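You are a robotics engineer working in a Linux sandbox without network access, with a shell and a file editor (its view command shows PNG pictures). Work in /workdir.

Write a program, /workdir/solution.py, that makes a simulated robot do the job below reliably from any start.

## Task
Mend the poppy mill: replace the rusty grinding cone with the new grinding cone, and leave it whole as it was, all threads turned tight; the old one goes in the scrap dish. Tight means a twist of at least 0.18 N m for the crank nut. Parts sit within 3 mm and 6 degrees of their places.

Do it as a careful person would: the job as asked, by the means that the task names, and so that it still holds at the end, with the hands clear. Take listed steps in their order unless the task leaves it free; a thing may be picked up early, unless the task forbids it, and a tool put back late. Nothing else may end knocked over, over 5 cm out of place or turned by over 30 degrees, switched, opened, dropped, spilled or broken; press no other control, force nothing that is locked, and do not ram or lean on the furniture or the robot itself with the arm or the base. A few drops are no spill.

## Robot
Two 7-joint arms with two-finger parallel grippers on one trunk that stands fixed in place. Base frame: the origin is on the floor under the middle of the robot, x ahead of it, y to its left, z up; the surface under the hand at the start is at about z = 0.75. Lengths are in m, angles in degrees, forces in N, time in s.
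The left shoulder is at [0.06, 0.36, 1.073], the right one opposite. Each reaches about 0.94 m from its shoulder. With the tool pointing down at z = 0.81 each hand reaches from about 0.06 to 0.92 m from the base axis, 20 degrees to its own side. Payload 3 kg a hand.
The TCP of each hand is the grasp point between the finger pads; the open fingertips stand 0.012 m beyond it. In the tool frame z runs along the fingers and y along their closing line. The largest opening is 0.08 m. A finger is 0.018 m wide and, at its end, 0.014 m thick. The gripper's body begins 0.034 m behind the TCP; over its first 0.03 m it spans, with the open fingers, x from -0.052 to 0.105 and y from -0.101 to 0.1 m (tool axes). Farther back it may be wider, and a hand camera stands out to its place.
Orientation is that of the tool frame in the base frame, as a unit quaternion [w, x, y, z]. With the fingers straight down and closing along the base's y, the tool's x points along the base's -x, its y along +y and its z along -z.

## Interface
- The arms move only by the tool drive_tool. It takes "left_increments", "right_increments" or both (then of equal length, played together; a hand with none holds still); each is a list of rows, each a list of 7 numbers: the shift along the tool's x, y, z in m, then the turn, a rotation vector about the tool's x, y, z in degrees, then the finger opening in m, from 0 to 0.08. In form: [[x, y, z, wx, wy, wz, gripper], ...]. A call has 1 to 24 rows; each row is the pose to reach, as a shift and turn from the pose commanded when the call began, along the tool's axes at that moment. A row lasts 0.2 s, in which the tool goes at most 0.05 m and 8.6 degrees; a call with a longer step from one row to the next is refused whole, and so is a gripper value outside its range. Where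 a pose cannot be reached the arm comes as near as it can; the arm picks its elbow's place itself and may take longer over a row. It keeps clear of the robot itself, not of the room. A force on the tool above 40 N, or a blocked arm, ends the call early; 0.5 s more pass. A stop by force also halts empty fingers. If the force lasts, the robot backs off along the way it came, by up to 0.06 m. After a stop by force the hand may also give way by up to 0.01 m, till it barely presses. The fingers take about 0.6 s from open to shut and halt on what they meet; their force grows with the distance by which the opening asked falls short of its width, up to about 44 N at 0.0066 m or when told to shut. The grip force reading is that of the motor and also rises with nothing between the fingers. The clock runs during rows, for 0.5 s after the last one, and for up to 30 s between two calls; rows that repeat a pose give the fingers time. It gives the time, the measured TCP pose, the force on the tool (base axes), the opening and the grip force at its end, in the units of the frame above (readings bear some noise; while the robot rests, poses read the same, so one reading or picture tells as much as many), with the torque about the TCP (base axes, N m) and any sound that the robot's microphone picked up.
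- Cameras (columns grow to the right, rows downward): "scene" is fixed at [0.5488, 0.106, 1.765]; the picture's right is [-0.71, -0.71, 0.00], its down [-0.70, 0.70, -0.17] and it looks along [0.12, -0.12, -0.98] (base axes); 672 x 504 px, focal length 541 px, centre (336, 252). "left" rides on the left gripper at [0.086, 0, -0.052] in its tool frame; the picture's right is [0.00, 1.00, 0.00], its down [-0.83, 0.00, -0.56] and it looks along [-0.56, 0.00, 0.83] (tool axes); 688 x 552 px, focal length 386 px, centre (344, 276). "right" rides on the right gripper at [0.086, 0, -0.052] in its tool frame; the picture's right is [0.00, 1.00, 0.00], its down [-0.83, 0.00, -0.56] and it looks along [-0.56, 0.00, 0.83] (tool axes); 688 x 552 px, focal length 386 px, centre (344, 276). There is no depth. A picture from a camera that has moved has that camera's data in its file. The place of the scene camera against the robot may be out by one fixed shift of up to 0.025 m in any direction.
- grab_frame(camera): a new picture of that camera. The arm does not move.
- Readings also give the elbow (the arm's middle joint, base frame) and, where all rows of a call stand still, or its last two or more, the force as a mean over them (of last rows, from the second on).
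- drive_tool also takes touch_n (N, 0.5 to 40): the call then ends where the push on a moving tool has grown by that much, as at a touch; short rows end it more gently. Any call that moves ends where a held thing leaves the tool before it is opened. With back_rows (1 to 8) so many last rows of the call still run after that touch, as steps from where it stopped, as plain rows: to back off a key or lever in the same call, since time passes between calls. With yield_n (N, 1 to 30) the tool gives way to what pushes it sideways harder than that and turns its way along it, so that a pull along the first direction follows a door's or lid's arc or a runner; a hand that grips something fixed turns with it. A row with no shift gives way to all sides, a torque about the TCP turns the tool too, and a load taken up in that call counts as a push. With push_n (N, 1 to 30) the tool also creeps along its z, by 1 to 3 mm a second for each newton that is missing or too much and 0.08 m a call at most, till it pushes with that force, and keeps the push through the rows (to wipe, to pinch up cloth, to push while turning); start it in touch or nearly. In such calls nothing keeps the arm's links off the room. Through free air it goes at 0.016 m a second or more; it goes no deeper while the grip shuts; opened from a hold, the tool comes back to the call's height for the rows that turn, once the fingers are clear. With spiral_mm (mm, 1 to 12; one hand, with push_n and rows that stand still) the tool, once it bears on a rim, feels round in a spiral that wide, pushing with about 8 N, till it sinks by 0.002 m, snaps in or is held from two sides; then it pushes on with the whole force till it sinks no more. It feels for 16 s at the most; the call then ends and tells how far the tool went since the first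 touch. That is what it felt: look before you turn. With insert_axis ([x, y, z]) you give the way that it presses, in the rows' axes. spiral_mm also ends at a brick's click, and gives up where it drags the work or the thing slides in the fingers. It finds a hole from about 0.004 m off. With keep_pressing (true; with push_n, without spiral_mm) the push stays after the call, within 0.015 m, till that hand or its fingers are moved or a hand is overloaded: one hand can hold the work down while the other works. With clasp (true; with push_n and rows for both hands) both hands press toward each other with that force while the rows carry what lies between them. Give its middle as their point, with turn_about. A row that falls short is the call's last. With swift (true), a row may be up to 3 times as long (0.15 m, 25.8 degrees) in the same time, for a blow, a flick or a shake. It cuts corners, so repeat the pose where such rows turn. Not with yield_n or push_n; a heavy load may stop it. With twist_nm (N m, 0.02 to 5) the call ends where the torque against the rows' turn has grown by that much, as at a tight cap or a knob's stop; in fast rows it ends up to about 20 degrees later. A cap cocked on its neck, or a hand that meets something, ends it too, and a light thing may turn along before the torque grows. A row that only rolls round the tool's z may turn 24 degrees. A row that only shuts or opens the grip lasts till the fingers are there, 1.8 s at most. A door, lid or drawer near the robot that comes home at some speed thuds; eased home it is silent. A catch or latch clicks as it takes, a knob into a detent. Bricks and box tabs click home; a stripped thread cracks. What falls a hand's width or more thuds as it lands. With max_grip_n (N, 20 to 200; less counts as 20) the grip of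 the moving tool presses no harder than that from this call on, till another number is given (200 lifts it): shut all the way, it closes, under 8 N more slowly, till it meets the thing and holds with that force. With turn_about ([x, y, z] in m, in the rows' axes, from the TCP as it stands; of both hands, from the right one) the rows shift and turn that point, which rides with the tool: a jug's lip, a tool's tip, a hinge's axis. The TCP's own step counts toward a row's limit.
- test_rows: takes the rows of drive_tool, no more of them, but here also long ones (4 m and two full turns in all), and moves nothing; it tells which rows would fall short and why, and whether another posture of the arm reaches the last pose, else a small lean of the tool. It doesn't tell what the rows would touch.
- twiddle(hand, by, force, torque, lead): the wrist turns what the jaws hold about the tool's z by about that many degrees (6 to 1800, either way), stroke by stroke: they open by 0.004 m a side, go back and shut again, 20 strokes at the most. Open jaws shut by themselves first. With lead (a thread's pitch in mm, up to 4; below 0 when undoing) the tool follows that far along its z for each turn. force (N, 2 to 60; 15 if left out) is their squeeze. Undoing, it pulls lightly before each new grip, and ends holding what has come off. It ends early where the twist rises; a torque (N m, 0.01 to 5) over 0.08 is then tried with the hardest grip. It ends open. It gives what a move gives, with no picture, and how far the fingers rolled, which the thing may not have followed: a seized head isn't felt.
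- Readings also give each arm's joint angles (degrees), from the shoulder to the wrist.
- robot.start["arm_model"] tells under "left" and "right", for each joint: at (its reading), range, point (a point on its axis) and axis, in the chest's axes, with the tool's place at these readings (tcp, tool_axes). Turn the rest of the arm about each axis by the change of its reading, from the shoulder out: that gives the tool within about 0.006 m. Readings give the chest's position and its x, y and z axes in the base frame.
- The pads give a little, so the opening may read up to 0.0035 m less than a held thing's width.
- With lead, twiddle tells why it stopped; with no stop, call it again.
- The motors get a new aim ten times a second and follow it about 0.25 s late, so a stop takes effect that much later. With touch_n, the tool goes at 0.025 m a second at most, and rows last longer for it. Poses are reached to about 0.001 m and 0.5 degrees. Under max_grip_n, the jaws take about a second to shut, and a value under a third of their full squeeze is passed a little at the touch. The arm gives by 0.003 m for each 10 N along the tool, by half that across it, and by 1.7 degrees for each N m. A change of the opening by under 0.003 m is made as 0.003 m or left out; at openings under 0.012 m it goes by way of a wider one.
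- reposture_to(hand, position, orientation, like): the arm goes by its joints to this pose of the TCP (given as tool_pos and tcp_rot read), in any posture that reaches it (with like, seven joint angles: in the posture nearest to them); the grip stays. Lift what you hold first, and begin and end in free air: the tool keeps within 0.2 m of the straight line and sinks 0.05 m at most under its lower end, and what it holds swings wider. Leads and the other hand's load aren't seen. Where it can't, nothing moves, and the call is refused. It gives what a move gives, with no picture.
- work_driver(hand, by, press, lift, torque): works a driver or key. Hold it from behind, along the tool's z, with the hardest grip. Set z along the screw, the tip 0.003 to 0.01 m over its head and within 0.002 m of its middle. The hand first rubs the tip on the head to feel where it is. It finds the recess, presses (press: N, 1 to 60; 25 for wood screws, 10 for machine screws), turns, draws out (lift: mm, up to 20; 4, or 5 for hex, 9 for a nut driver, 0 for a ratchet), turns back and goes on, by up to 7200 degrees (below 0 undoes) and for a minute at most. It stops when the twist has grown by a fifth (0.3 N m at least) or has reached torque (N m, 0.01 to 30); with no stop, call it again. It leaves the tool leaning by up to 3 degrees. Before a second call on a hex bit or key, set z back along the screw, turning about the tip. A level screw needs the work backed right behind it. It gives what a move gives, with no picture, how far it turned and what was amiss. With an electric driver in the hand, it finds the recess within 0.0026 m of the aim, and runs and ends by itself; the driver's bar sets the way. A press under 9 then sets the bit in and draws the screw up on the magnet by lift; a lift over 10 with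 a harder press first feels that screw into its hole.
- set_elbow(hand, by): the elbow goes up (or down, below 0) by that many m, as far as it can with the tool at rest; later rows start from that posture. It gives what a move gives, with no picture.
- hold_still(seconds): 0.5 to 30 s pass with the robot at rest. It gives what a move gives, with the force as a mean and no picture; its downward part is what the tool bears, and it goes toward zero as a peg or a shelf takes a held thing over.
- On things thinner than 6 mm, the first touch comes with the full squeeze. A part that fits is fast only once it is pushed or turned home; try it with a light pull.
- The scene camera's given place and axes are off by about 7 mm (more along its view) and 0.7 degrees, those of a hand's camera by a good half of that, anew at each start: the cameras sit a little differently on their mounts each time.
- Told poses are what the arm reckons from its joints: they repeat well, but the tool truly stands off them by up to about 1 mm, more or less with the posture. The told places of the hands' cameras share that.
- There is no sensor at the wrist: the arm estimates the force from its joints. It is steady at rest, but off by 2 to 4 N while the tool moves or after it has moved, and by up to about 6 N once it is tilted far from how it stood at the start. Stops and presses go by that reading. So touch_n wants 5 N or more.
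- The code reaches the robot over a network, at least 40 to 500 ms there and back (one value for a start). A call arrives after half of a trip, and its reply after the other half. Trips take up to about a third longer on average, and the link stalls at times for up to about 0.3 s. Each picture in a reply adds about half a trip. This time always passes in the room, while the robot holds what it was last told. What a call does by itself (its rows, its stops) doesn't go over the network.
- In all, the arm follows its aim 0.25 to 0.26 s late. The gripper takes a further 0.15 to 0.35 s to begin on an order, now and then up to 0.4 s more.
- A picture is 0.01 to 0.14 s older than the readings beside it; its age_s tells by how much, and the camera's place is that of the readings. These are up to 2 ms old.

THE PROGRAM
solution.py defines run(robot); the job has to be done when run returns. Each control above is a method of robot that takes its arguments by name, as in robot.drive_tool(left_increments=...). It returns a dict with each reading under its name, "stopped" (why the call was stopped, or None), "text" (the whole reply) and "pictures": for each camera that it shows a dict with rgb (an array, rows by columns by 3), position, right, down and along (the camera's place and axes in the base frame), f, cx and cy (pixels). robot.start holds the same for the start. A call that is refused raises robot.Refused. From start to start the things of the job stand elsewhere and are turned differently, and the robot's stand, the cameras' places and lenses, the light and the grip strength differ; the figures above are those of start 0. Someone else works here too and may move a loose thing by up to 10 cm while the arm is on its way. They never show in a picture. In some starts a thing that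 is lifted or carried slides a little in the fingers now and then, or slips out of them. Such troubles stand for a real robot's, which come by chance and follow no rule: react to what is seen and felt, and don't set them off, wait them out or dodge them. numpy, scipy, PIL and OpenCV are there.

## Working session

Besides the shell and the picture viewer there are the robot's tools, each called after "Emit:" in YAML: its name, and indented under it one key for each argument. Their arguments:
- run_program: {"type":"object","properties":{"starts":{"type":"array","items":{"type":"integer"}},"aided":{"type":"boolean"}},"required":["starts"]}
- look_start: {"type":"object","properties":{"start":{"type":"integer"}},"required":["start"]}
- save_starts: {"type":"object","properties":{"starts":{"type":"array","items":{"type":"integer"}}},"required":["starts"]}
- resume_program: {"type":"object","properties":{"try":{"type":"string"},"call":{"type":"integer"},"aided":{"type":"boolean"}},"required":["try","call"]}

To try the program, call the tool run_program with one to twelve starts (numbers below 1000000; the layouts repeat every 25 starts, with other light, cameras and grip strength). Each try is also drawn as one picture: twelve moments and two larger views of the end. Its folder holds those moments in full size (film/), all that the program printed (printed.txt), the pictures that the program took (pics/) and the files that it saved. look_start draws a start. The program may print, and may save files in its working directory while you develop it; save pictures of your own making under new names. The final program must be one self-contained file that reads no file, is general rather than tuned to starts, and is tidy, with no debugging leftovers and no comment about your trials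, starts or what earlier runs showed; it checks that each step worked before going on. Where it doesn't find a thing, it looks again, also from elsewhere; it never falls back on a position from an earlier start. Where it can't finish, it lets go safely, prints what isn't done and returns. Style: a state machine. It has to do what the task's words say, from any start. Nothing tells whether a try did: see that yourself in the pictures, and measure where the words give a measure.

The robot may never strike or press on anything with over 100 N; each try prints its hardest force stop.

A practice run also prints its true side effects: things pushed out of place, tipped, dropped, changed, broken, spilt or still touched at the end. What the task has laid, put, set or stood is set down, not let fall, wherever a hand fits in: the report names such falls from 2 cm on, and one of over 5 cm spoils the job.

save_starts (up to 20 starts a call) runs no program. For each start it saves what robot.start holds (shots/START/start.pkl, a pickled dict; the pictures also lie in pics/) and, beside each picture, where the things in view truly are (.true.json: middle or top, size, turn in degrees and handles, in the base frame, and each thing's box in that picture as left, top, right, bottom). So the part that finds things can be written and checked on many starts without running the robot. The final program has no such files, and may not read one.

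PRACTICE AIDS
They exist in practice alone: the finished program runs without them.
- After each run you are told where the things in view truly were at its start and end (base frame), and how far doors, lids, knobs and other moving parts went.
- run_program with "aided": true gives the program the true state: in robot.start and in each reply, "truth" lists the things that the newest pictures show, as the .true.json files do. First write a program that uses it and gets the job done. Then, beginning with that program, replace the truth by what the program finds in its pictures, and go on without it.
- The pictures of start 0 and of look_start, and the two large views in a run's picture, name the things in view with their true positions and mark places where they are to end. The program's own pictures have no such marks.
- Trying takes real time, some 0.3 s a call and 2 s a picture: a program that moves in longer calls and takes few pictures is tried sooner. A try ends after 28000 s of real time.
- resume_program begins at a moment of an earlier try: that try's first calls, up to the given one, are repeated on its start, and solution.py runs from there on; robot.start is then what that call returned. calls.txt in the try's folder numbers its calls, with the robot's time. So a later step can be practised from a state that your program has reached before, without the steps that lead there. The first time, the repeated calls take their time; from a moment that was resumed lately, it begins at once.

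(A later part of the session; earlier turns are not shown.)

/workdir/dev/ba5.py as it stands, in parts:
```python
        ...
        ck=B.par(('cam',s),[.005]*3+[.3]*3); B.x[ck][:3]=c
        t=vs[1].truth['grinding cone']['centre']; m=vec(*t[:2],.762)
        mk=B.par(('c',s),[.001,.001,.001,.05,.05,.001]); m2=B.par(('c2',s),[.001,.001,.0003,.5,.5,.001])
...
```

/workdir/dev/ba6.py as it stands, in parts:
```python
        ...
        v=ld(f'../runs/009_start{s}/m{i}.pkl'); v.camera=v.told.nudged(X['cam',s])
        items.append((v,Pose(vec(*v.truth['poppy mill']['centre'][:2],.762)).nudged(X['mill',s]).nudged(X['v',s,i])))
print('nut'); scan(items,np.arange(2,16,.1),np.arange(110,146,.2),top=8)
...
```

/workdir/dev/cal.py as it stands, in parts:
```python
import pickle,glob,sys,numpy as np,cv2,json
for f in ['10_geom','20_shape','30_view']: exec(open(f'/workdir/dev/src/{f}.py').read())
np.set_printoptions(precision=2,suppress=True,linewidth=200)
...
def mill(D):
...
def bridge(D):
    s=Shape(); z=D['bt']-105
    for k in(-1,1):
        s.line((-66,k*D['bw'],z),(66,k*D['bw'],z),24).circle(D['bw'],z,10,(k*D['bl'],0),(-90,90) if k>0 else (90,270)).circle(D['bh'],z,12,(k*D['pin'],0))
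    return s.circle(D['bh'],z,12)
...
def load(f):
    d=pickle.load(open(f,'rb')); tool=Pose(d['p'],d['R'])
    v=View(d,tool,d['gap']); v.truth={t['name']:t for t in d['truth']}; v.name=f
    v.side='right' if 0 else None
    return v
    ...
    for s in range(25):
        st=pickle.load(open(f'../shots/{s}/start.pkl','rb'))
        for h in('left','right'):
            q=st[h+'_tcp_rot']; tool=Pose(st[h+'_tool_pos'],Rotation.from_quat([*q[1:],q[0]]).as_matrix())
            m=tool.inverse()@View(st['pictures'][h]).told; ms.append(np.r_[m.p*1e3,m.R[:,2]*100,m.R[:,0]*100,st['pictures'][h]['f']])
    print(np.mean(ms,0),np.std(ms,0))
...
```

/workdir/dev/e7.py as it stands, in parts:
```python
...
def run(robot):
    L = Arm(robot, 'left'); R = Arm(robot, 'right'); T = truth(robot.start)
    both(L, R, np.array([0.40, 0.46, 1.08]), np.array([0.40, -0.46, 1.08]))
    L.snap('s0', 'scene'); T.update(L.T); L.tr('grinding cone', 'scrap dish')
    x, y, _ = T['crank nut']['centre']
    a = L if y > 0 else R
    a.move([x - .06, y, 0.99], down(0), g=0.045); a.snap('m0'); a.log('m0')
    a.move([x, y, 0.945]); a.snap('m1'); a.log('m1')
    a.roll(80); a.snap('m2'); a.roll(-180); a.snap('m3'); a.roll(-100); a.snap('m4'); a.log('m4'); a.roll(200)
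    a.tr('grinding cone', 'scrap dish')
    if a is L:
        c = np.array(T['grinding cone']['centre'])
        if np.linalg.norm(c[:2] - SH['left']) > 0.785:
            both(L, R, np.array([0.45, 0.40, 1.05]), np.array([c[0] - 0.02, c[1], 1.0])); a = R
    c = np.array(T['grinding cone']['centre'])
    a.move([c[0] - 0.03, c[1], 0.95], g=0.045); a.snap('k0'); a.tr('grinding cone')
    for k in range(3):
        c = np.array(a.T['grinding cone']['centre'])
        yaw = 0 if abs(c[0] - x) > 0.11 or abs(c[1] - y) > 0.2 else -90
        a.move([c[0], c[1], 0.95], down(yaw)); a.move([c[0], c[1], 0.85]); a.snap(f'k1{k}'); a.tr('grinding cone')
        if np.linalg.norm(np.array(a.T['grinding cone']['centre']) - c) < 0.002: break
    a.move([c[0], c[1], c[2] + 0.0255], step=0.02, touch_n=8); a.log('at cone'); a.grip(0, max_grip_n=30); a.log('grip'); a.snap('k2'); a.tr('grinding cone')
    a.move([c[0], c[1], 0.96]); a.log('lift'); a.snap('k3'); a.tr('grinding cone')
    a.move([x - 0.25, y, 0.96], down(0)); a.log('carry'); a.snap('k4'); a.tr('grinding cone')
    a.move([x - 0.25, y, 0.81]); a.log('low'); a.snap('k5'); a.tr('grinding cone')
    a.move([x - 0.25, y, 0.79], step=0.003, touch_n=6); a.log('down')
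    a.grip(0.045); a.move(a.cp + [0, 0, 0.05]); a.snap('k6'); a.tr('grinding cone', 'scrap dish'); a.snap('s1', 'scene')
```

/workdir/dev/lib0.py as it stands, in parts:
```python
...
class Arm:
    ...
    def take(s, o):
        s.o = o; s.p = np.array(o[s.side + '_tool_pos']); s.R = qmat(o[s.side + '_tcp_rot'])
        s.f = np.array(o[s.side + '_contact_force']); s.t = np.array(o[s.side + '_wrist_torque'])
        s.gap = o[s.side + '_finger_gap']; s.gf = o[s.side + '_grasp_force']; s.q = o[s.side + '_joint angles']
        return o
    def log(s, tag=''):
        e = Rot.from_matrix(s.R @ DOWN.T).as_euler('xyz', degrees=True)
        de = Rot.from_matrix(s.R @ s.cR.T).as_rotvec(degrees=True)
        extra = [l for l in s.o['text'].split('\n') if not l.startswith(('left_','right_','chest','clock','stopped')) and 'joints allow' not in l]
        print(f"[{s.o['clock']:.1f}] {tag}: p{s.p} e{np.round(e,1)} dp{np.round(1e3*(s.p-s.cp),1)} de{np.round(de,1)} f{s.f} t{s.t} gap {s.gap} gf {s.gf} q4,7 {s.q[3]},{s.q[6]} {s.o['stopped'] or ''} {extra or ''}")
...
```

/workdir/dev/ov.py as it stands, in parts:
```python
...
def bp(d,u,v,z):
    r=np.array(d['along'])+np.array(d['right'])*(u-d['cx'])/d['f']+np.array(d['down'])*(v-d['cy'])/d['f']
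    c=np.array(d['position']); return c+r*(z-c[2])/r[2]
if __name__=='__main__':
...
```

View /workdir/dev/m1.png

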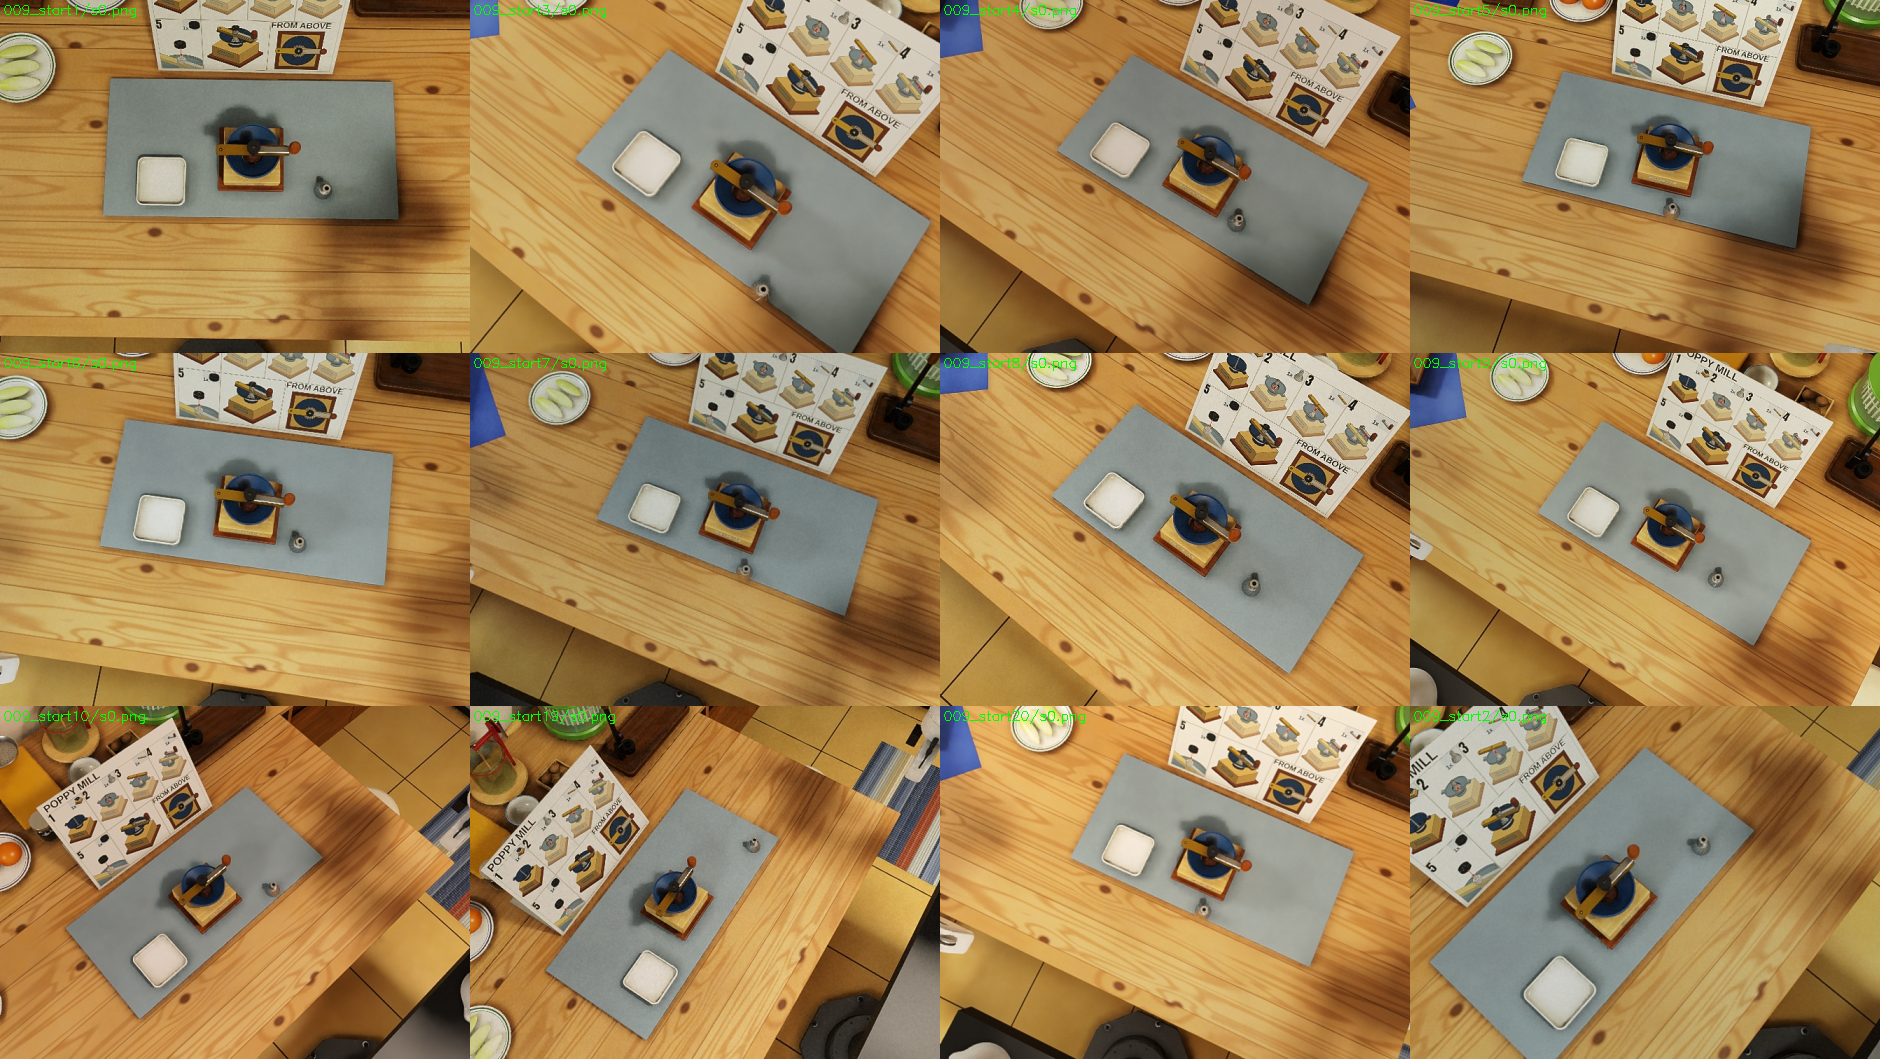

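```bash
cd /workdir/dev; mkdir -p old; cp -r src old/src; sed -i "s#/workdir/dev/src/#/workdir/dev/old/src/#" cal.py; rm src/*; 
cat > src/00_head.py <<'E'
"""Mends the poppy mill: a new grinding cone goes in, the rusty one goes to the scrap dish.

Things are found by fitting edge models of them to the pictures. A state machine takes the parts off and puts
them back one by one; it looks before each grasp and each fit, and checks each step before the next.
"""

import cv2
import numpy as np
from scipy.spatial.transform import Rotation

MM = 0.001
UP = np.array([0.0, 0.0, 1.0])
E
cat > src/10_geom.py <<'E'


# ---------------------------------------------------------------- geometry

def vec(*values):
    return np.array(values, float)


def unit(v):
    return v / max(np.linalg.norm(v), 1e-12)


def span(a, b):
    """Distance between two places, seen from above."""
    return float(np.hypot(a[0] - b[0], a[1] - b[1]))


def wrap(degrees, period=360.0):
    return (degrees + period / 2) % period - period / 2


def turn(rotvec):
    """Rotation matrix of a rotation vector in degrees."""
    return cv2.Rodrigues(np.radians(np.asarray(rotvec, float)))[0]


def turn_of(matrix):
    return Rotation.from_matrix(matrix).as_rotvec(degrees=True)


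def about_z(degrees):
    return turn([0, 0, degrees])


def angle_between(a, b):
    return float(np.degrees(np.arctan2(np.linalg.norm(np.cross(a, b)), a @ b)))


def swing(a, b):
    """The shortest rotation that takes the direction a to b."""
    axis = np.cross(a, b)
    if np.linalg.norm(axis) < 1e-9:
        axis = np.cross(a, [0.36, 0.8, 0.48])
    return turn(unit(axis) * angle_between(a, b))


def grid(*axes):
    return np.stack(np.meshgrid(*axes, indexing="ij"), axis=-1).reshape(-1, len(axes)).astype(float)


def ticks(half, step):
    n = int(round(half / step))
    return np.arange(-n, n + 1) * step


class Pose:
    def __init__(self, p=(0, 0, 0), R=None):
        self.p = np.array(p, float)
        self.R = np.eye(3) if R is None else np.array(R, float)

    def __matmul__(self, other):
        return Pose(self.p + self.R @ other.p, self.R @ other.R)

    def __call__(self, points):
        return np.asarray(points, float) @ self.R.T + self.p

    def inverse(self):
        return Pose(-self.R.T @ self.p, self.R.T)

    def shifted(self, by):
        return Pose(self.p + by, self.R)

    def raised(self, by):
        return self.shifted(UP * by)

    def at_height(self, z):
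        return self.raised(z - self.p[2])

    def turned(self, degrees):
        """Turned about the vertical through its origin."""
        return Pose(self.p, about_z(degrees) @ self.R)

    def nudged(self, step):
        """Shifted (m) and turned (degrees) along and about its own axes."""
        return self @ Pose(step[:3], turn(step[3:6]))

    @property
    def axis(self):
        return self.R[:, 2]

    @property
    def yaw(self):
        x = swing(self.axis, UP) @ self.R[:, 0]
        return float(np.degrees(np.arctan2(x[1], x[0])))

    @property
    def tilt(self):
        return angle_between(self.axis, UP)
E
cat > src/20_shape.py <<'E'


# ---------------------------------------------------------------- shapes (built in mm, kept in m)

class Shape:
    """A rigid thing: the edges that pictures show of it, and the convex solids that it fills."""

    def __init__(self):
        self.points, self.tangents, self.weights = np.zeros((0, 3)), np.zeros((0, 3)), np.zeros(0)
        self.normals, self.offsets, self.firsts = np.zeros((0, 3)), np.zeros(0), []
        self.rounds = []

    def edges(self, points, tangents, weight):
        self.points = np.vstack([self.points, points * MM])
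        self.tangents = np.vstack([self.tangents, np.broadcast_to(tangents, points.shape)])
        self.weights = np.append(self.weights, np.full(len(points), float(weight)))
        return self

    def circle(self, r, z, n, at=(0, 0), arc=(0, 360), weight=1):
        a = np.radians(arc[0] + (np.arange(n) + 0.5) * (arc[1] - arc[0]) / n)
        points = np.c_[at[0] + r * np.cos(a), at[1] + r * np.sin(a), np.full(n, z)]
        return self.edges(points, np.c_[-np.sin(a), np.cos(a), np.zeros(n)], weight)

    def line(self, a, b, n, weight=1):
        a, b = vec(*a), vec(*b)
        return self.edges(a + np.outer((np.arange(n) + 0.5) / n, b - a), unit(b - a), weight)

    def rectangle(self, half_x, half_y, z, n, corner, weight=1):
        for s in (-1, 1):
            self.line((corner - half_x, s * half_y, z), (half_x - corner, s * half_y, z), n, weight)
            self.line((s * half_x, corner - half_y, z), (s * half_x, half_y - corner, z), n, weight)
        return self

    def solid(self, normals, offsets):
        lengths = np.linalg.norm(normals, axis=1)
        self.firsts.append(len(self.offsets))
        self.normals = np.vstack([self.normals, normals / lengths[:, None]])
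        self.offsets = np.append(self.offsets, offsets / lengths * MM)
        return self

    def box(self, a, b):
        return self.solid(np.vstack([np.eye(3), -np.eye(3)]), np.r_[np.maximum(a, b), -np.minimum(a, b)])

    def round(self, r0, z0, r1, z1, n=0, at=(0, 0), weight=1):
        """A solid of revolution, with n edge points on each side of its outline."""
        slope = (r1 - r0) / (z1 - z0)
        a = np.radians(np.arange(0, 360, 22.5))
        sides = np.c_[np.cos(a), np.sin(a), np.full(len(a), -slope)]
        if n:
            self.rounds.append((r0 * MM, z0 * MM, r1 * MM, z1 * MM, n, vec(*at) * MM, weight))
        return self.solid(np.vstack([sides, UP, -UP]), np.r_[0.98 * r0 - slope * z0 + sides[:, :2] @ at, z1, -z0])

    def wall(self, r0, z0, r1, z1, thickness):
        """A round wall, hollow within; the radii are those of its inner face."""
        slope = (r1 - r0) / (z1 - z0)
        for a in np.arange(0, 360, 22.5):
            faces = [vec(-1, 0, slope), vec(1, 0, -slope), vec(-0.2, 1, 0), vec(-0.2, -1, 0), UP, -UP]
            inner = r0 - slope * z0
            self.solid(np.array(faces) @ about_z(a).T, vec(-inner, inner + thickness, 0, 0, z1, -z0))
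        return self

    def distance(self, points):
        """Distance of each point from the solids, on the safe side; below zero within them."""
        return np.maximum.reduceat(points @ self.normals.T - self.offsets, self.firsts, axis=1).min(axis=1)

    def hides(self, points, eye):
        if not self.firsts or not len(points):
            return np.zeros(len(points), bool)
        room = self.offsets - 0.3 * MM - points @ self.normals.T
        rate = (eye - points) @ self.normals.T
        t = room / np.where(np.abs(rate) < 1e-12, 1e-12, rate)
        enter = np.maximum.reduceat(np.where(rate < -1e-12, t, 0), self.firsts, axis=1)
        leave = np.minimum.reduceat(np.where(rate >= -1e-12, t, 1), self.firsts, axis=1)
        return (np.maximum(enter, 0) < np.minimum(leave, 1)).any(axis=1)

    def outline(self, eye):
        """Points, tangents and weights of the edges that an eye sees; all in the shape's own frame."""
        points, tangents, weights = [self.points], [self.tangents], [self.weights]
        for r0, z0, r1, z1, n, at, weight in self.rounds:
            away = eye[:2] - at
            cosine = (r0 + (r1 - r0) / (z1 - z0) * (eye[2] - z0)) / max(np.linalg.norm(away), 1e-9)
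            for s in (-1, 1) if abs(cosine) < 0.9 else ():
                a = np.arctan2(away[1], away[0]) + s * np.arccos(cosine)
                out = vec(np.cos(a), np.sin(a))
                low, high = np.r_[at + r0 * out, z0], np.r_[at + r1 * out, z1]
                points.append(low + np.outer((np.arange(n) + 0.5) / n, high - low))
                tangents.append(np.tile(unit(high - low), (n, 1)))
                weights.append(np.full(n, float(weight)))
        points = np.vstack(points)
        seen = ~self.hides(points, eye)
        return points[seen], np.vstack(tangents)[seen], np.concatenate(weights)[seen]


def pad_edges(gap):
    """The dark finger pads in the tool's frame, as the hand's camera sees them."""
    shape = Shape()
    for s in (-1, 1):
        y = s * (gap / 2 / MM + vec(1.5, 2, 6.5, 7.88, 8.98))
        shape.line((9.89, y[1], 8.65), (9.89, y[3], 8.65), 8).line((9.89, y[4], -4), (9.89, y[4], 8), 10)
        shape.line((7, y[3], -6.22), (-6, y[3], -6.22), 10).line((-7.4, y[0], -6.22), (-7.4, y[2], -6.22), 8)
        shape.line((9.89, y[1], -6.22), (9.89, y[2], -6.22), 4, 0.5)
    return shape


def finger_boxes(gap):
    """Opposite corners (mm) of the boxes that the fingers fill in the tool's frame."""
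    half = gap / 2 / MM
    return [(vec(-8.5, s * (half + inner), low), vec(10.5, s * (half + outer), high)) for s in (-1, 1)
            for inner, outer, low, high in ((0, 14.5, -7, 9.5), (8, 26, -20, -6), (14, 32, -34, -20))]


def mill_shape():
    """The mill without its loose parts: origin under the spindle, x toward the crank's side of the bridge."""
    shape = Shape().circle(57.93, 104.93, 56).circle(54.85, 104.93, 56).circle(57.98, 99.3, 56)
    shape.rectangle(74.85, 74.85, 7.4, 8, 8, 0.5).rectangle(61.85, 61.85, 58, 8, 8, 0.5)
    shape.box((-74, -74, 0), (74, 74, 7.4)).box((-61.5, -61.5, 0), (61.5, 61.5, 58)).round(26, 58, 26, 76)
    shape.wall(23.8, 76, 55.2, 101, 3).wall(55.2, 99.6, 55.2, 105, 1.5).round(4, 60, 4, 140)
    for s in (-1, 1):
        shape.box((s * 58, -8, 98), (s * 76, 8, 105)).round(3, 105, 2, 114, at=(s * 67, 0))
    return shape


def dish_shape():
    shape = Shape().rectangle(54.6, 54.6, 17, 10, 16).rectangle(51.8, 51.8, 17.6, 10, 16, 0.5)
    for k, at in enumerate(((39, 39), (-39, 39), (-39, -39), (39, -39))):
        shape.circle(15.6, 17, 4, at, (90 * k, 90 * k + 90))
    for s in (-1, 1):
        shape.box((s * 52, -50, 0), (s * 54, 50, 17)).box((-50, s * 52, 0), (50, s * 54, 17))
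    return shape.box((-50, -50, 0), (50, 50, 4))


def cone_shape():
    shape = Shape().circle(9, 43.3, 28).circle(4.44, 43.4, 20).circle(12, 22, 20).circle(21, 0.2, 36)
    return shape.round(8.97, 22, 8.97, 43.2, 8).round(21, 0.2, 12, 22, 4, weight=0.5)


def bridge_shape():
    shape = Shape().circle(5, 9, 16).circle(5, 0, 16).box((-67, -11, 0), (67, 11, 9))
    for s in (-1, 1):
        for z in (0, 9):
            shape.line((-66, s * 11.05, z), (66, s * 11.05, z), 16, 0.6)
            shape.circle(11, z, 10, (s * 67, 0), (-90 * s, 180 - 90 * s)).circle(3.45, z, 12, (s * 67, 0))
        shape.round(11, 0, 11, 9, at=(s * 67, 0))
    return shape


def crank_shape():
    shape = Shape().circle(11, 13.3, 32).circle(4.5, 13.4, 20).circle(11, 0.7, 20, weight=0.5)
    shape.round(11, 0.7, 11, 13.2, 4).box((10, -6.5, 0.5), (89, 6.5, 5))
    for s in (-1, 1):
        shape.line((13, s * 6.8, 4.6), (70, s * 6.8, 4.6), 14)
    shape.circle(7.8, 42, 16, (82, 0)).round(11.8, 13, 11.8, 35, 7, (82, 0))
    return shape.round(11.8, 35, 7.8, 42, 2, (82, 0)).round(7.5, 6, 11.8, 13, 2, (82, 0))


def nut_shape():
    shape = Shape().circle(13.72, 16, 36).circle(4.25, 16, 16).circle(13.8, 6, 36).circle(4.25, 0, 16)
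    return shape.round(13.75, 6, 13.75, 16, 4).round(11, 0, 13.75, 6, 2).circle(11, 0, 24, weight=0.5)


MILL, DISH = mill_shape(), dish_shape()
CONE, BRIDGE, CRANK, NUT = cone_shape(), bridge_shape(), crank_shape(), nut_shape()
BOARD = Shape().rectangle(340, 165, -1, 16, 10).box((-340, -165, -12), (340, 165, -1))
E
cat > src/30_view.py <<'E'


# ---------------------------------------------------------------- pictures

def sample(image, uv):
    """Bilinear look-up at pixel places of shape (rows, columns, 2); zero outside the picture."""
    uv = uv.astype(np.float32, copy=False)
    return np.concatenate([cv2.remap(image, uv[i:i + 30000], None, cv2.INTER_LINEAR) for i in range(0, len(uv), 30000)])


def told_camera(picture):
    u, _, v = np.linalg.svd(np.c_[picture["right"], picture["down"], picture["along"]])
    return Pose(picture["position"], u @ v)


class View:
    """One picture with its camera; that of a hand also knows where the tool and its fingers stood."""

    def __init__(self, picture, camera, tool=None, gap=0.0):
        self.rgb = np.asarray(picture["rgb"], np.float32)
        self.smooth = cv2.GaussianBlur(self.rgb, (0, 0), 0.7)
        self.camera, self.tool, self.gap = camera, tool, gap
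        self.f = float(picture["f"])
        self.centre = vec(picture["cx"] - 0.5, picture["cy"] - 0.5)
        self.size = vec(self.rgb.shape[1], self.rgb.shape[0])
        self.free = np.ones(self.rgb.shape[:2], np.float32)
        self.fields = {}

    def mask_fingers(self):
        self.free[:] = 1
        self.fields = {}
        for a, b in finger_boxes(self.gap):
            corners = self.project(self.tool(grid(*zip(a, b)) * MM))
            cv2.fillConvexPoly(self.free, cv2.convexHull(np.round(corners).astype(np.int32)), 0)
        return self

    def project(self, points, camera=None):
        camera = camera or self.camera
        q = (points - camera.p) @ camera.R
        return self.centre + self.f * q[..., :2] / np.maximum(q[..., 2:], 1e-3)

    def ground(self, uv, z):
        """Where the rays of these pixels meet the level plane at height z."""
        xy = (np.asarray(uv, float) - self.centre) / self.f
        rays = np.concatenate([xy, np.ones(xy.shape[:-1] + (1,))], axis=-1) @ self.camera.R.T
        return self.camera.p + rays * (z - self.camera.p[2]) / rays[..., 2:]

    def pixel(self, point):
        """The width that a pixel covers at that point."""
        return float(np.linalg.norm(point - self.camera.p)) / self.f

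    def sees(self, points, others=()):
        uv = self.project(points)
        seen = ((uv > 3) & (uv < self.size - 4)).all(axis=1) & (sample(self.free, uv[None])[0] > 0.9)
        for shape, pose in others:
            back = pose.inverse()
            seen &= ~shape.hides(back(points), back(self.camera.p))
        return seen

    def edges(self, shape, pose):
        """The shape's outline from here: points in its own frame, their pixels, pixel normals and weights."""
        points, tangents, weights = shape.outline(pose.inverse()(self.camera.p))
        uv = self.project(pose(points))
        along = self.project(pose(points + 0.1 * MM * tangents)) - uv
        along /= np.maximum(np.linalg.norm(along, axis=1, keepdims=True), 1e-9)
        return points, uv, np.c_[-along[:, 1], along[:, 0]], weights

    def field(self, blur):
        """Edge direction at each pixel as cosine and sine of twice its angle, fading where the edge is faint."""
        if 0 not in self.fields:
            image = np.log(cv2.GaussianBlur(self.rgb, (0, 0), 1.0) + 40)
            gx, gy = (cv2.Sobel(image, -1, *d, scale=0.125) for d in ((1, 0), (0, 1)))
            xx, yy, xy = (gx * gx).mean(axis=2), (gy * gy).mean(axis=2), (gx * gy).mean(axis=2)
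            self.fields[0] = np.dstack([xx - yy, 2 * xy]) * (self.free / (xx + yy + 0.012 ** 2))[..., None]
        if blur not in self.fields:
            self.fields[blur] = cv2.GaussianBlur(self.fields[0], (0, 0), blur)
        return self.fields[blur]

    def agreement(self, uv, normals, blur=0):
        """From -1 to 1 for each place: how well the picture shows an edge with that normal there."""
        field = sample(self.field(blur), uv)
        x, y = normals.astype(np.float32).T
        return field[..., 0] * (x * x - y * y) + field[..., 1] * (2 * x * y)

    def edge_offsets(self, uv, normals, reach):
        """Distance along each normal to the likeliest edge within reach, and how clear that edge is."""
        steps = np.arange(-reach - 1, reach + 1.01, 0.5)
        line = uv[:, None] + steps[None, :, None] * normals[:, None]
        side = np.c_[-normals[:, 1], normals[:, 0]][:, None]
        profile = sum(sample(self.smooth, line + k * side) for k in (-1.2, 0, 1.2)) / 3
        slope = np.linalg.norm(profile[:, 2:] - profile[:, :-2], axis=2)
        contrast = (slope / (profile[:, 1:-1].mean(axis=2) + 40))[:, 1:-1]
        middle = slope[:, 1:-1]
        clear = ((middle >= slope[:, :-2]) & (middle > slope[:, 2:])) * contrast / (contrast + 0.06)
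        rows = np.arange(len(uv))
        best = (clear * np.exp(-0.5 * (steps[2:-2] / (0.8 * reach)) ** 2)).argmax(axis=1)
        a, b, c = (slope[rows, best + k] for k in range(3))
        fraction = np.clip(0.5 * (a - c) / np.minimum(a - 2 * b + c, -1e-6), -0.5, 0.5)
        return steps[2:-2][best] + 0.5 * fraction, clear[rows, best] ** 2

    def colour(self, points, others=()):
        """The median colour at those of the points that are in sight, or None."""
        points = points[self.sees(points, others)]
        return np.median(sample(self.smooth, self.project(points)[None])[0], axis=0) if len(points) else None


def sweep(view, shape, pose, shifts, blur=0):
    """How well the shape's edges agree with the picture, for each shift of its pose."""
    points, _, normals, weights = view.edges(shape, pose)
    q = ((pose(points) - view.camera.p) @ view.camera.R).astype(np.float32)
    moves = (shifts @ view.camera.R).astype(np.float32)
    scale = np.float32(view.f) / np.maximum(q[:, 2] + moves[:, 2:], np.float32(1e-3))
    uv = np.dstack([(q[:, k] + moves[:, k:k + 1]) * scale + np.float32(view.centre[k]) for k in (0, 1)])
    return view.agreement(uv, normals, blur) @ (weights / max(weights.sum(), 1)).astype(np.float32)


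def support(views, shape, pose, others=()):
    """From 0 to 1: how much of the shape's outline the pictures show at this pose."""
    found = total = 0.0
    for view in views:
        points, uv, normals, weights = view.edges(shape, pose)
        seen = view.sees(pose(points), others)
        near = uv[None] + vec(-0.8, 0, 0.8)[:, None, None] * normals[None]
        found += np.clip(view.agreement(near, normals).max(axis=0), -0.3, 0.8) / 0.8 @ (weights * seen)
        total += max(weights @ seen, 0.6 * weights.sum())
    return found / max(total, 1e-9)


def adjust(poses, spreads, sightings, reaches):
    """Moves the poses till the pictures' edges fit; spreads tell how far each may be off (m, degrees).

    sightings(poses) lists what is seen as (view, camera, shape, pose, things in the way).
    """
    spreads = np.concatenate(spreads)
    free = np.flatnonzero(spreads)
    x = np.zeros(len(spreads))

    def moved(x):
        return [pose.nudged((x * spreads)[6 * i:6 * i + 6]) for i, pose in enumerate(poses)]

    for reach in reaches:
        probes = [sightings(moved(x + 0.01 * np.eye(len(x))[k])) for k in free]
        hessian, gradient = np.eye(len(free)), -x[free]
        for i, (view, camera, shape, pose, others) in enumerate(sightings(moved(x))):
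            view.camera = camera
            edges = view.edges(shape, pose)
            seen = view.sees(pose(edges[0]), others)
            if not seen.any():
                continue
            points, uv, normals, weights = (a[seen] for a in edges)
            offsets, clear = view.edge_offsets(uv, normals, reach)
            weights = 2 * weights * clear / (1 + (offsets / (0.4 * reach)) ** 2) ** 2
            slopes = np.array([((view.project(probe[i][3](points), probe[i][1]) - uv) * normals).sum(axis=1) / 0.01
                               for probe in probes])
            hessian += (slopes * weights) @ slopes.T
            gradient += (slopes * weights) @ offsets
        x[free] += np.linalg.solve(hessian, gradient)
    return moved(x)


def spread(level, height, tilt, yaw):
    return vec(level * MM, level * MM, height * MM, tilt, tilt, yaw)


def refine(views, shape, pose, spreads, others=(), reaches=(5, 4, 3, 2, 2), pivot=None):
    """The pose that fits the views best; it moves along and about the axes of the pivot."""
    pivot = pivot or Pose(pose.p)
    rest = pivot.inverse() @ pose
    return adjust([pivot], [spreads], lambda moved: [(v, v.camera, shape, moved[0] @ rest, others) for v in views],
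                  reaches)[0] @ rest


def hunt(view, shape, poses, radius, keep, coarse=2.0):
    """The best of the given poses, each shifted over the level within radius: a list of (score, pose)."""
    found = []
    for pose in poses:
        step = coarse * view.pixel(pose.p)
        tiles = int(np.ceil(radius / (45 * step)))
        half = radius / tiles
        shifts = grid(ticks(half, step), ticks(half, step), [0])
        for middle in grid(*2 * [np.linspace(half - radius, radius - half, tiles)], [0]):
            uv = view.project(pose.p + middle)
            if (uv < -130).any() or (uv > view.size + 130).any():
                continue
            scores = sweep(view, shape, pose.shifted(middle), shifts, coarse / 2 if coarse > 1.2 else 0)
            for _ in range(min(keep, 3)):
                best = scores.argmax()
                found.append((float(scores[best]), pose.shifted(middle + shifts[best])))
                scores[np.abs(shifts - shifts[best]).max(axis=1) < 4.5 * step] = -1
    return distinct(found, shape, keep, 4 * coarse * view.pixel(poses[0].p))


def distinct(found, shape, keep, apart):
    """The best finds that don't repeat each other."""
    kept, probe = [], shape.points[::max(1, len(shape.points) // 16)]
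    for score, pose in sorted(found, key=lambda find: -find[0]):
        if all(np.linalg.norm(pose(probe) - other(probe), axis=1).max() > apart for _, other in kept):
            kept.append((score, pose))
            if len(kept) == keep:
                break
    return kept
E
cat > src/40_find.py <<'E'


# ---------------------------------------------------------------- finding things

def calibrate_eye(view):
    """The true place of a hand's camera in the tool's frame, from where it shows the finger pads."""
    pads, told = pad_edges(view.gap), view.camera
    shifts = grid(ticks(12 * MM, 0.6 * MM), ticks(12 * MM, 0.6 * MM), ticks(16 * MM, 1.6 * MM)) @ told.R.T
    shift = shifts[sweep(view, pads, view.tool, shifts, 1.2).argmax()]
    camera = adjust([told.shifted(-shift)], [spread(4, 4, 0.1, 0.4)],
                    lambda moved: [(view, moved[0], pads, view.tool, ())], (5, 4, 3, 2))[0]
    view.camera = camera
    return view.tool.inverse() @ camera, support([view], pads, view.tool)


def blobs(view, mask, z, width):
    """Places at height z where the mask fills a patch about that wide, the fullest first."""
    size = width / view.pixel(view.ground(view.centre, z))
    full = cv2.GaussianBlur(mask.astype(np.float32), (0, 0), size / 3)
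    rows, columns = np.nonzero((full >= cv2.dilate(full, np.ones((int(size), int(size))))) & (full > 0.15))
    order = np.argsort(-full[rows, columns])[:8]
    return view.ground(np.c_[columns, rows][order], z)


def fit_mill(view, guess, radius):
    """The whole mill near a guess: its pose, with x toward the crank's knob, and how well that fits."""
    rim = Shape().circle(57.9, 104.9, 48).circle(54.9, 104.9, 48, weight=0.5)
    pose = hunt(view, rim, [guess], radius, 1, 1.5)[0][1]
    pose = refine([view], rim, pose, spread(5, 10, 0, 0))
    shifts = grid(*2 * [ticks(2 * view.pixel(pose.p), view.pixel(pose.p))], [0])
    scores = {yaw: sum(sweep(view, shape, pose.turned(yaw).raised(z * MM), shifts, 1.0).max()
                       for shape, z in ((MILL, 0), (BRIDGE, 105), (CRANK, 114))) for yaw in range(0, 360, 3)}
    pose = pose.turned(max(scores, key=scores.get))
    pose = adjust([pose], [spread(5, 10, 0, 3)], lambda moved: whole_mill(view, view.camera, moved[0]), (4, 3, 2))[0]
    return pose, np.mean([support([view], *seen[2:]) for seen in whole_mill(view, view.camera, pose)])


def whole_mill(view, camera, mill):
    stack = [(MILL, mill), (BRIDGE, mill.raised(105 * MM)), (CRANK, mill.raised(114 * MM)), (NUT, mill.raised(128 * MM))]
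    return [(view, camera, shape, pose, stack[i + 1:]) for i, (shape, pose) in enumerate(stack)]


def find_mill(view, z):
    red, green, blue = view.smooth.transpose(2, 0, 1)
    places = blobs(view, (blue > 1.5 * red + 4) & (blue > 1.15 * green), z + 0.095, 0.11)
    fits = [fit_mill(view, Pose(place).at_height(z), 0.035) for place in places if in_workspace(place)]
    return max(fits, key=lambda fit: fit[1], default=(None, 0.0))


def find_dish(view, z):
    pale = view.smooth.min(axis=2)
    white = (pale > 0.7 * view.smooth.max(axis=2)) & (pale > 0.8 * np.percentile(pale, 98))
    fits = [fit_dish(view, Pose(place).at_height(z), 0.03) for place in blobs(view, white, z + 0.01, 0.1)
            if in_workspace(place)]
    return max(fits, key=lambda fit: fit[1], default=(None, 0.0))


def fit_dish(view, guess, radius, others=()):
    fits = []
    for _, pose in hunt(view, DISH, [guess.turned(yaw) for yaw in range(-45, 45, 6)], radius, 3, 3.0):
        pose = refine([view], DISH, pose, spread(6, 4, 0, 4), others, (7, 5, 4, 3, 2))
        floor = view.colour(pose(grid(ticks(0.036, 0.012), ticks(0.036, 0.012), [0.004])), others)
        if floor is not None and floor.min() > max(0.55 * floor.max(), 90):
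            fits.append((pose, support([view], DISH, pose, others)))
    return max(fits, key=lambda fit: fit[1], default=(None, 0.0))


def in_workspace(place):
    return 0.3 < place[0] < 1.0 and abs(place[1]) < 0.7
E
cat > prod.py <<'E'
import glob,pickle,json,time,sys,os
for _f in sorted(glob.glob('/workdir/dev/src/*.py')): exec(compile(open(_f).read(),_f,'exec'))
np.set_printoptions(precision=2,suppress=True,linewidth=200)
def tool_of(r,h):
    q=r[h+'_tcp_rot']; return Pose(r[h+'_tool_pos'],Rotation.from_quat([*q[1:],q[0]]).as_matrix())
def drawv(v,items,sc=2,crop=None,text=None):
    im=cv2.resize(np.clip(v.rgb*(0.75+0.25*v.free[...,None]),0,255).astype(np.uint8)[:,:,::-1].copy(),None,fx=sc,fy=sc,interpolation=cv2.INTER_CUBIC if sc>1 else cv2.INTER_AREA)
    for j,(sh,po) in enumerate(items):
        if po is None: continue
        for p in v.edges(sh,po)[1]: cv2.circle(im,(int(round((p[0]+.5)*sc-.5)),int(round((p[1]+.5)*sc-.5))),1,[(0,255,0),(255,0,255),(255,255,0),(0,0,255)][j%4],-1)
    if crop: im=im[int(crop[1]*sc):int(crop[3]*sc),int(crop[0]*sc):int(crop[2]*sc)].copy()
    if text: cv2.putText(im,text,(3,14),0,0.45,(0,255,0),1)
    return im
def sheet(ims,cols,out='/workdir/dev/m1.png'):
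    h=max(i.shape[0] for i in ims); w=max(i.shape[1] for i in ims)
    ims=[cv2.copyMakeBorder(i,0,h-i.shape[0],0,w-i.shape[1],cv2.BORDER_CONSTANT) for i in ims]
    while len(ims)%cols: ims.append(np.zeros_like(ims[0]))
    cv2.imwrite(out,np.vstack([np.hstack(ims[i:i+cols]) for i in range(0,len(ims),cols)]))
def shot_truth(s):
    T={}
    for f in glob.glob(f'/workdir/shots/{s}/**/*.true.json',recursive=True):
        d=json.load(open(f)); d=d if isinstance(d,list) else d.get('things',d)
        for t in d: T[t['name']]=t
    return T
E
cat > t3.py <<'E'
from prod import *
for s in [1,2,3,4,5,6,7,8,9,10,19,20]:
    st=pickle.load(open(f'../shots/{s}/start.pkl','rb')); o=[]
    for h in('left','right'):
        t=time.time(); pic=st['pictures'][h]; v=View(pic,told_camera(pic),tool_of(st,h),st[h+'_finger_gap']); told=v.camera
        eye,sc=calibrate_eye(v); d=told.inverse()@v.camera; o.append(f'{d.p*1e3} {sc:.2f}')
    d=pickle.load(open(f'../runs/009_start{s}/s0.pkl','rb')); T={t['name']:t for t in d['truth']}
    v=View(d,told_camera(d)); t=time.time(); m,ms=find_mill(v,.762); t1=time.time(); di,ds=find_dish(v,m.p[2]); t2=time.time()
    cs=hunt(v,CONE,[Pose(m.p)],0.36,30,1.0); cs=[(support([v],CONE,p),p) for _,p in cs if span(p.p,m.p)>.09]; cs.sort(key=lambda c:-c[0]); t3=time.time()
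    e=m.p-vec(*T['poppy mill']['centre'][:2],.762)
    print(s,*o,'| mill',e*1e3,round(m.yaw,1),round(ms,2),'dish',(di.p-e-T['scrap dish']['centre'])[:2]*1e3,round(ds,2),'cone',[(round(c,2),int(1e3*span(p.p-e,T['grinding cone']['centre']))) for c,p in cs[:3]],np.array([t1-t,t2-t1,t3-t2]))
E
python3 t3.py 2>&1 | sed 's/np.float64//g'
```

```text
Traceback (most recent call last):
  File "/workdir/dev/t3.py", line 10, in <module>
    e=m.p-vec(*T['poppy mill']['centre'][:2],.762)
               ~^^^^^^^^^^^^^^
KeyError: 'poppy mill'
```

```bash
cd /workdir/dev; sed -i "s/T\['poppy mill'\]/T['crank nut']/" t3.py; python3 t3.py 2>&1 | sed 's/np.float64//g'
```

```text
Traceback (most recent call last):
  File "/workdir/dev/t3.py", line 11, in <module>
    print(s,*o,'| mill',e*1e3,round(m.yaw,1),round(ms,2),'dish',(di.p-e-T['scrap dish']['centre'])[:2]*1e3,round(ds,2),'cone',[(round(c,2),int(1e3*span(p.p-e,T['grinding cone']['centre']))) for c,p in cs[:3]],np.array([t1-t,t2-t1,t3-t2]))
                                                                        ~^^^^^^^^^^^^^^
KeyError: 'scrap dish'
```

```bash
cd /workdir/dev; sed -i "s/T={t\['name'\]:t for t in d\['truth'\]}/T={t['name']:t for n in('m2','m1','m0','k0','s0') for t in pickle.load(open(f'..\/runs\/009_start{s}\/{n}.pkl','rb'))['truth']}/" t3.py; python3 t3.py 2>&1 | sed 's/np.float64//g'
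```

```text
1 [-3.23  1.66  4.2 ] 1.00 [-7.82  2.12  8.98] 1.00 | mill [ -1.11 -12.02   3.17] -90.5 0.87 dish [3.38 0.34] 0.99 cone [((0.92), 0), ((0.72), 394), ((0.66), 323)] [0.55 0.19 0.63]
2 [ 2.45  1.32 -4.48] 0.99 [-1.97 -2.16  3.16] 1.00 | mill [-0.34  2.83 -6.3 ] -90.2 0.85 dish [1.13 0.92] 0.99 cone [((0.8), 1), ((0.7), 345), ((0.69), 461)] [0.51 0.1  0.77]
3 [-1.24 -2.37  3.71] 0.99 [2.68 1.88 5.74] 1.00 | mill [10.93 10.96  8.3 ] -89.8 0.83 dish [ 1.46 -0.5 ] 1.0 cone [((0.82), 0), ((0.69), 376), ((0.65), 347)] [1.04 0.14 0.83]
4 [ 1.66  2.51 -2.54] 0.99 [-3.06 -3.62 -4.17] 1.00 | mill [11.55  6.65 -0.9 ] -90.0 0.86 dish [1.57 1.87] 1.0 cone [((0.88), 0), ((0.66), 321), ((0.64), 14)] [0.49 0.1  0.59]
5 [ 2.02 -4.24 -3.17] 0.93 [-3.95  2.39 -4.04] 0.98 | mill [12.73 13.15 -1.04] -90.9 0.87 dish [1.92 0.48] 0.99 cone [((0.81), 1), ((0.66), 390), ((0.62), 528)] [0.55 0.15 0.57]
6 [-0.03  7.84 -2.39] 0.99 [-0.55 -2.48  3.75] 1.00 | mill [19.23  5.57 -6.54] -91.3 0.84 dish [5.94 1.24] 1.0 cone [((0.91), 2), ((0.68), 319), ((0.67), 19)] [0.54 0.19 0.61]
7 [-1.2  -1.91 -5.05] 0.98 [ 0.44  5.01 11.52] 1.00 | mill [-0.92 -5.98  3.05] -90.0 0.82 dish [0.88 0.78] 0.99 cone [((0.8), 1), ((0.71), 379), ((0.66), 287)] [0.53 0.14 0.51]
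8 [  2.13  -1.05 -11.84] 0.99 [1.11 2.64 5.8 ] 0.98 | mill [-15.58   1.34   5.33] -90.4 0.87 dish [3.57 2.54] 1.0 cone [((0.91), 3), ((0.72), 287), ((0.62), 406)] [0.51 0.13 0.73]
9 [-3.73  0.76  3.48] 0.99 [ 1.79 -4.04  1.25] 0.98 | mill [-13.99  -9.6    8.42] -90.0 0.81 dish [ 0.82 -0.33] 1.0 cone [((0.92), 0), ((0.7), 301), ((0.67), 379)] [0.48 0.2  0.47]
10 [ 3.06 -0.6  -3.4 ] 1.00 [ 5.53 -3.72  2.42] 0.99 | mill [10.07 14.06 -0.66] -90.4 0.83 dish [-0.87  0.48] 0.99 cone [((0.79), 0), ((0.67), 362), ((0.65), 384)] [0.49 0.13 0.37]
19 [  6.56   0.71 -12.15] 0.98 [3.13 5.27 4.1 ] 0.99 | mill [-0.71  2.62 -5.15] -89.8 0.82 dish [-3.79  0.56] 1.0 cone [((0.78), 2), ((0.74), 505), ((0.72), 387)] [0.51 0.17 0.56]
20 [ 1.23 -1.64 -5.  ] 0.99 [-2.04  4.54 -2.89] 1.00 | mill [13.79  4.61 -3.95] -91.0 0.83 dish [3.9  0.65] 0.99 cone [((0.83), 1), ((0.7), 256), ((0.69), 18)] [0.61 0.21 0.58]
```

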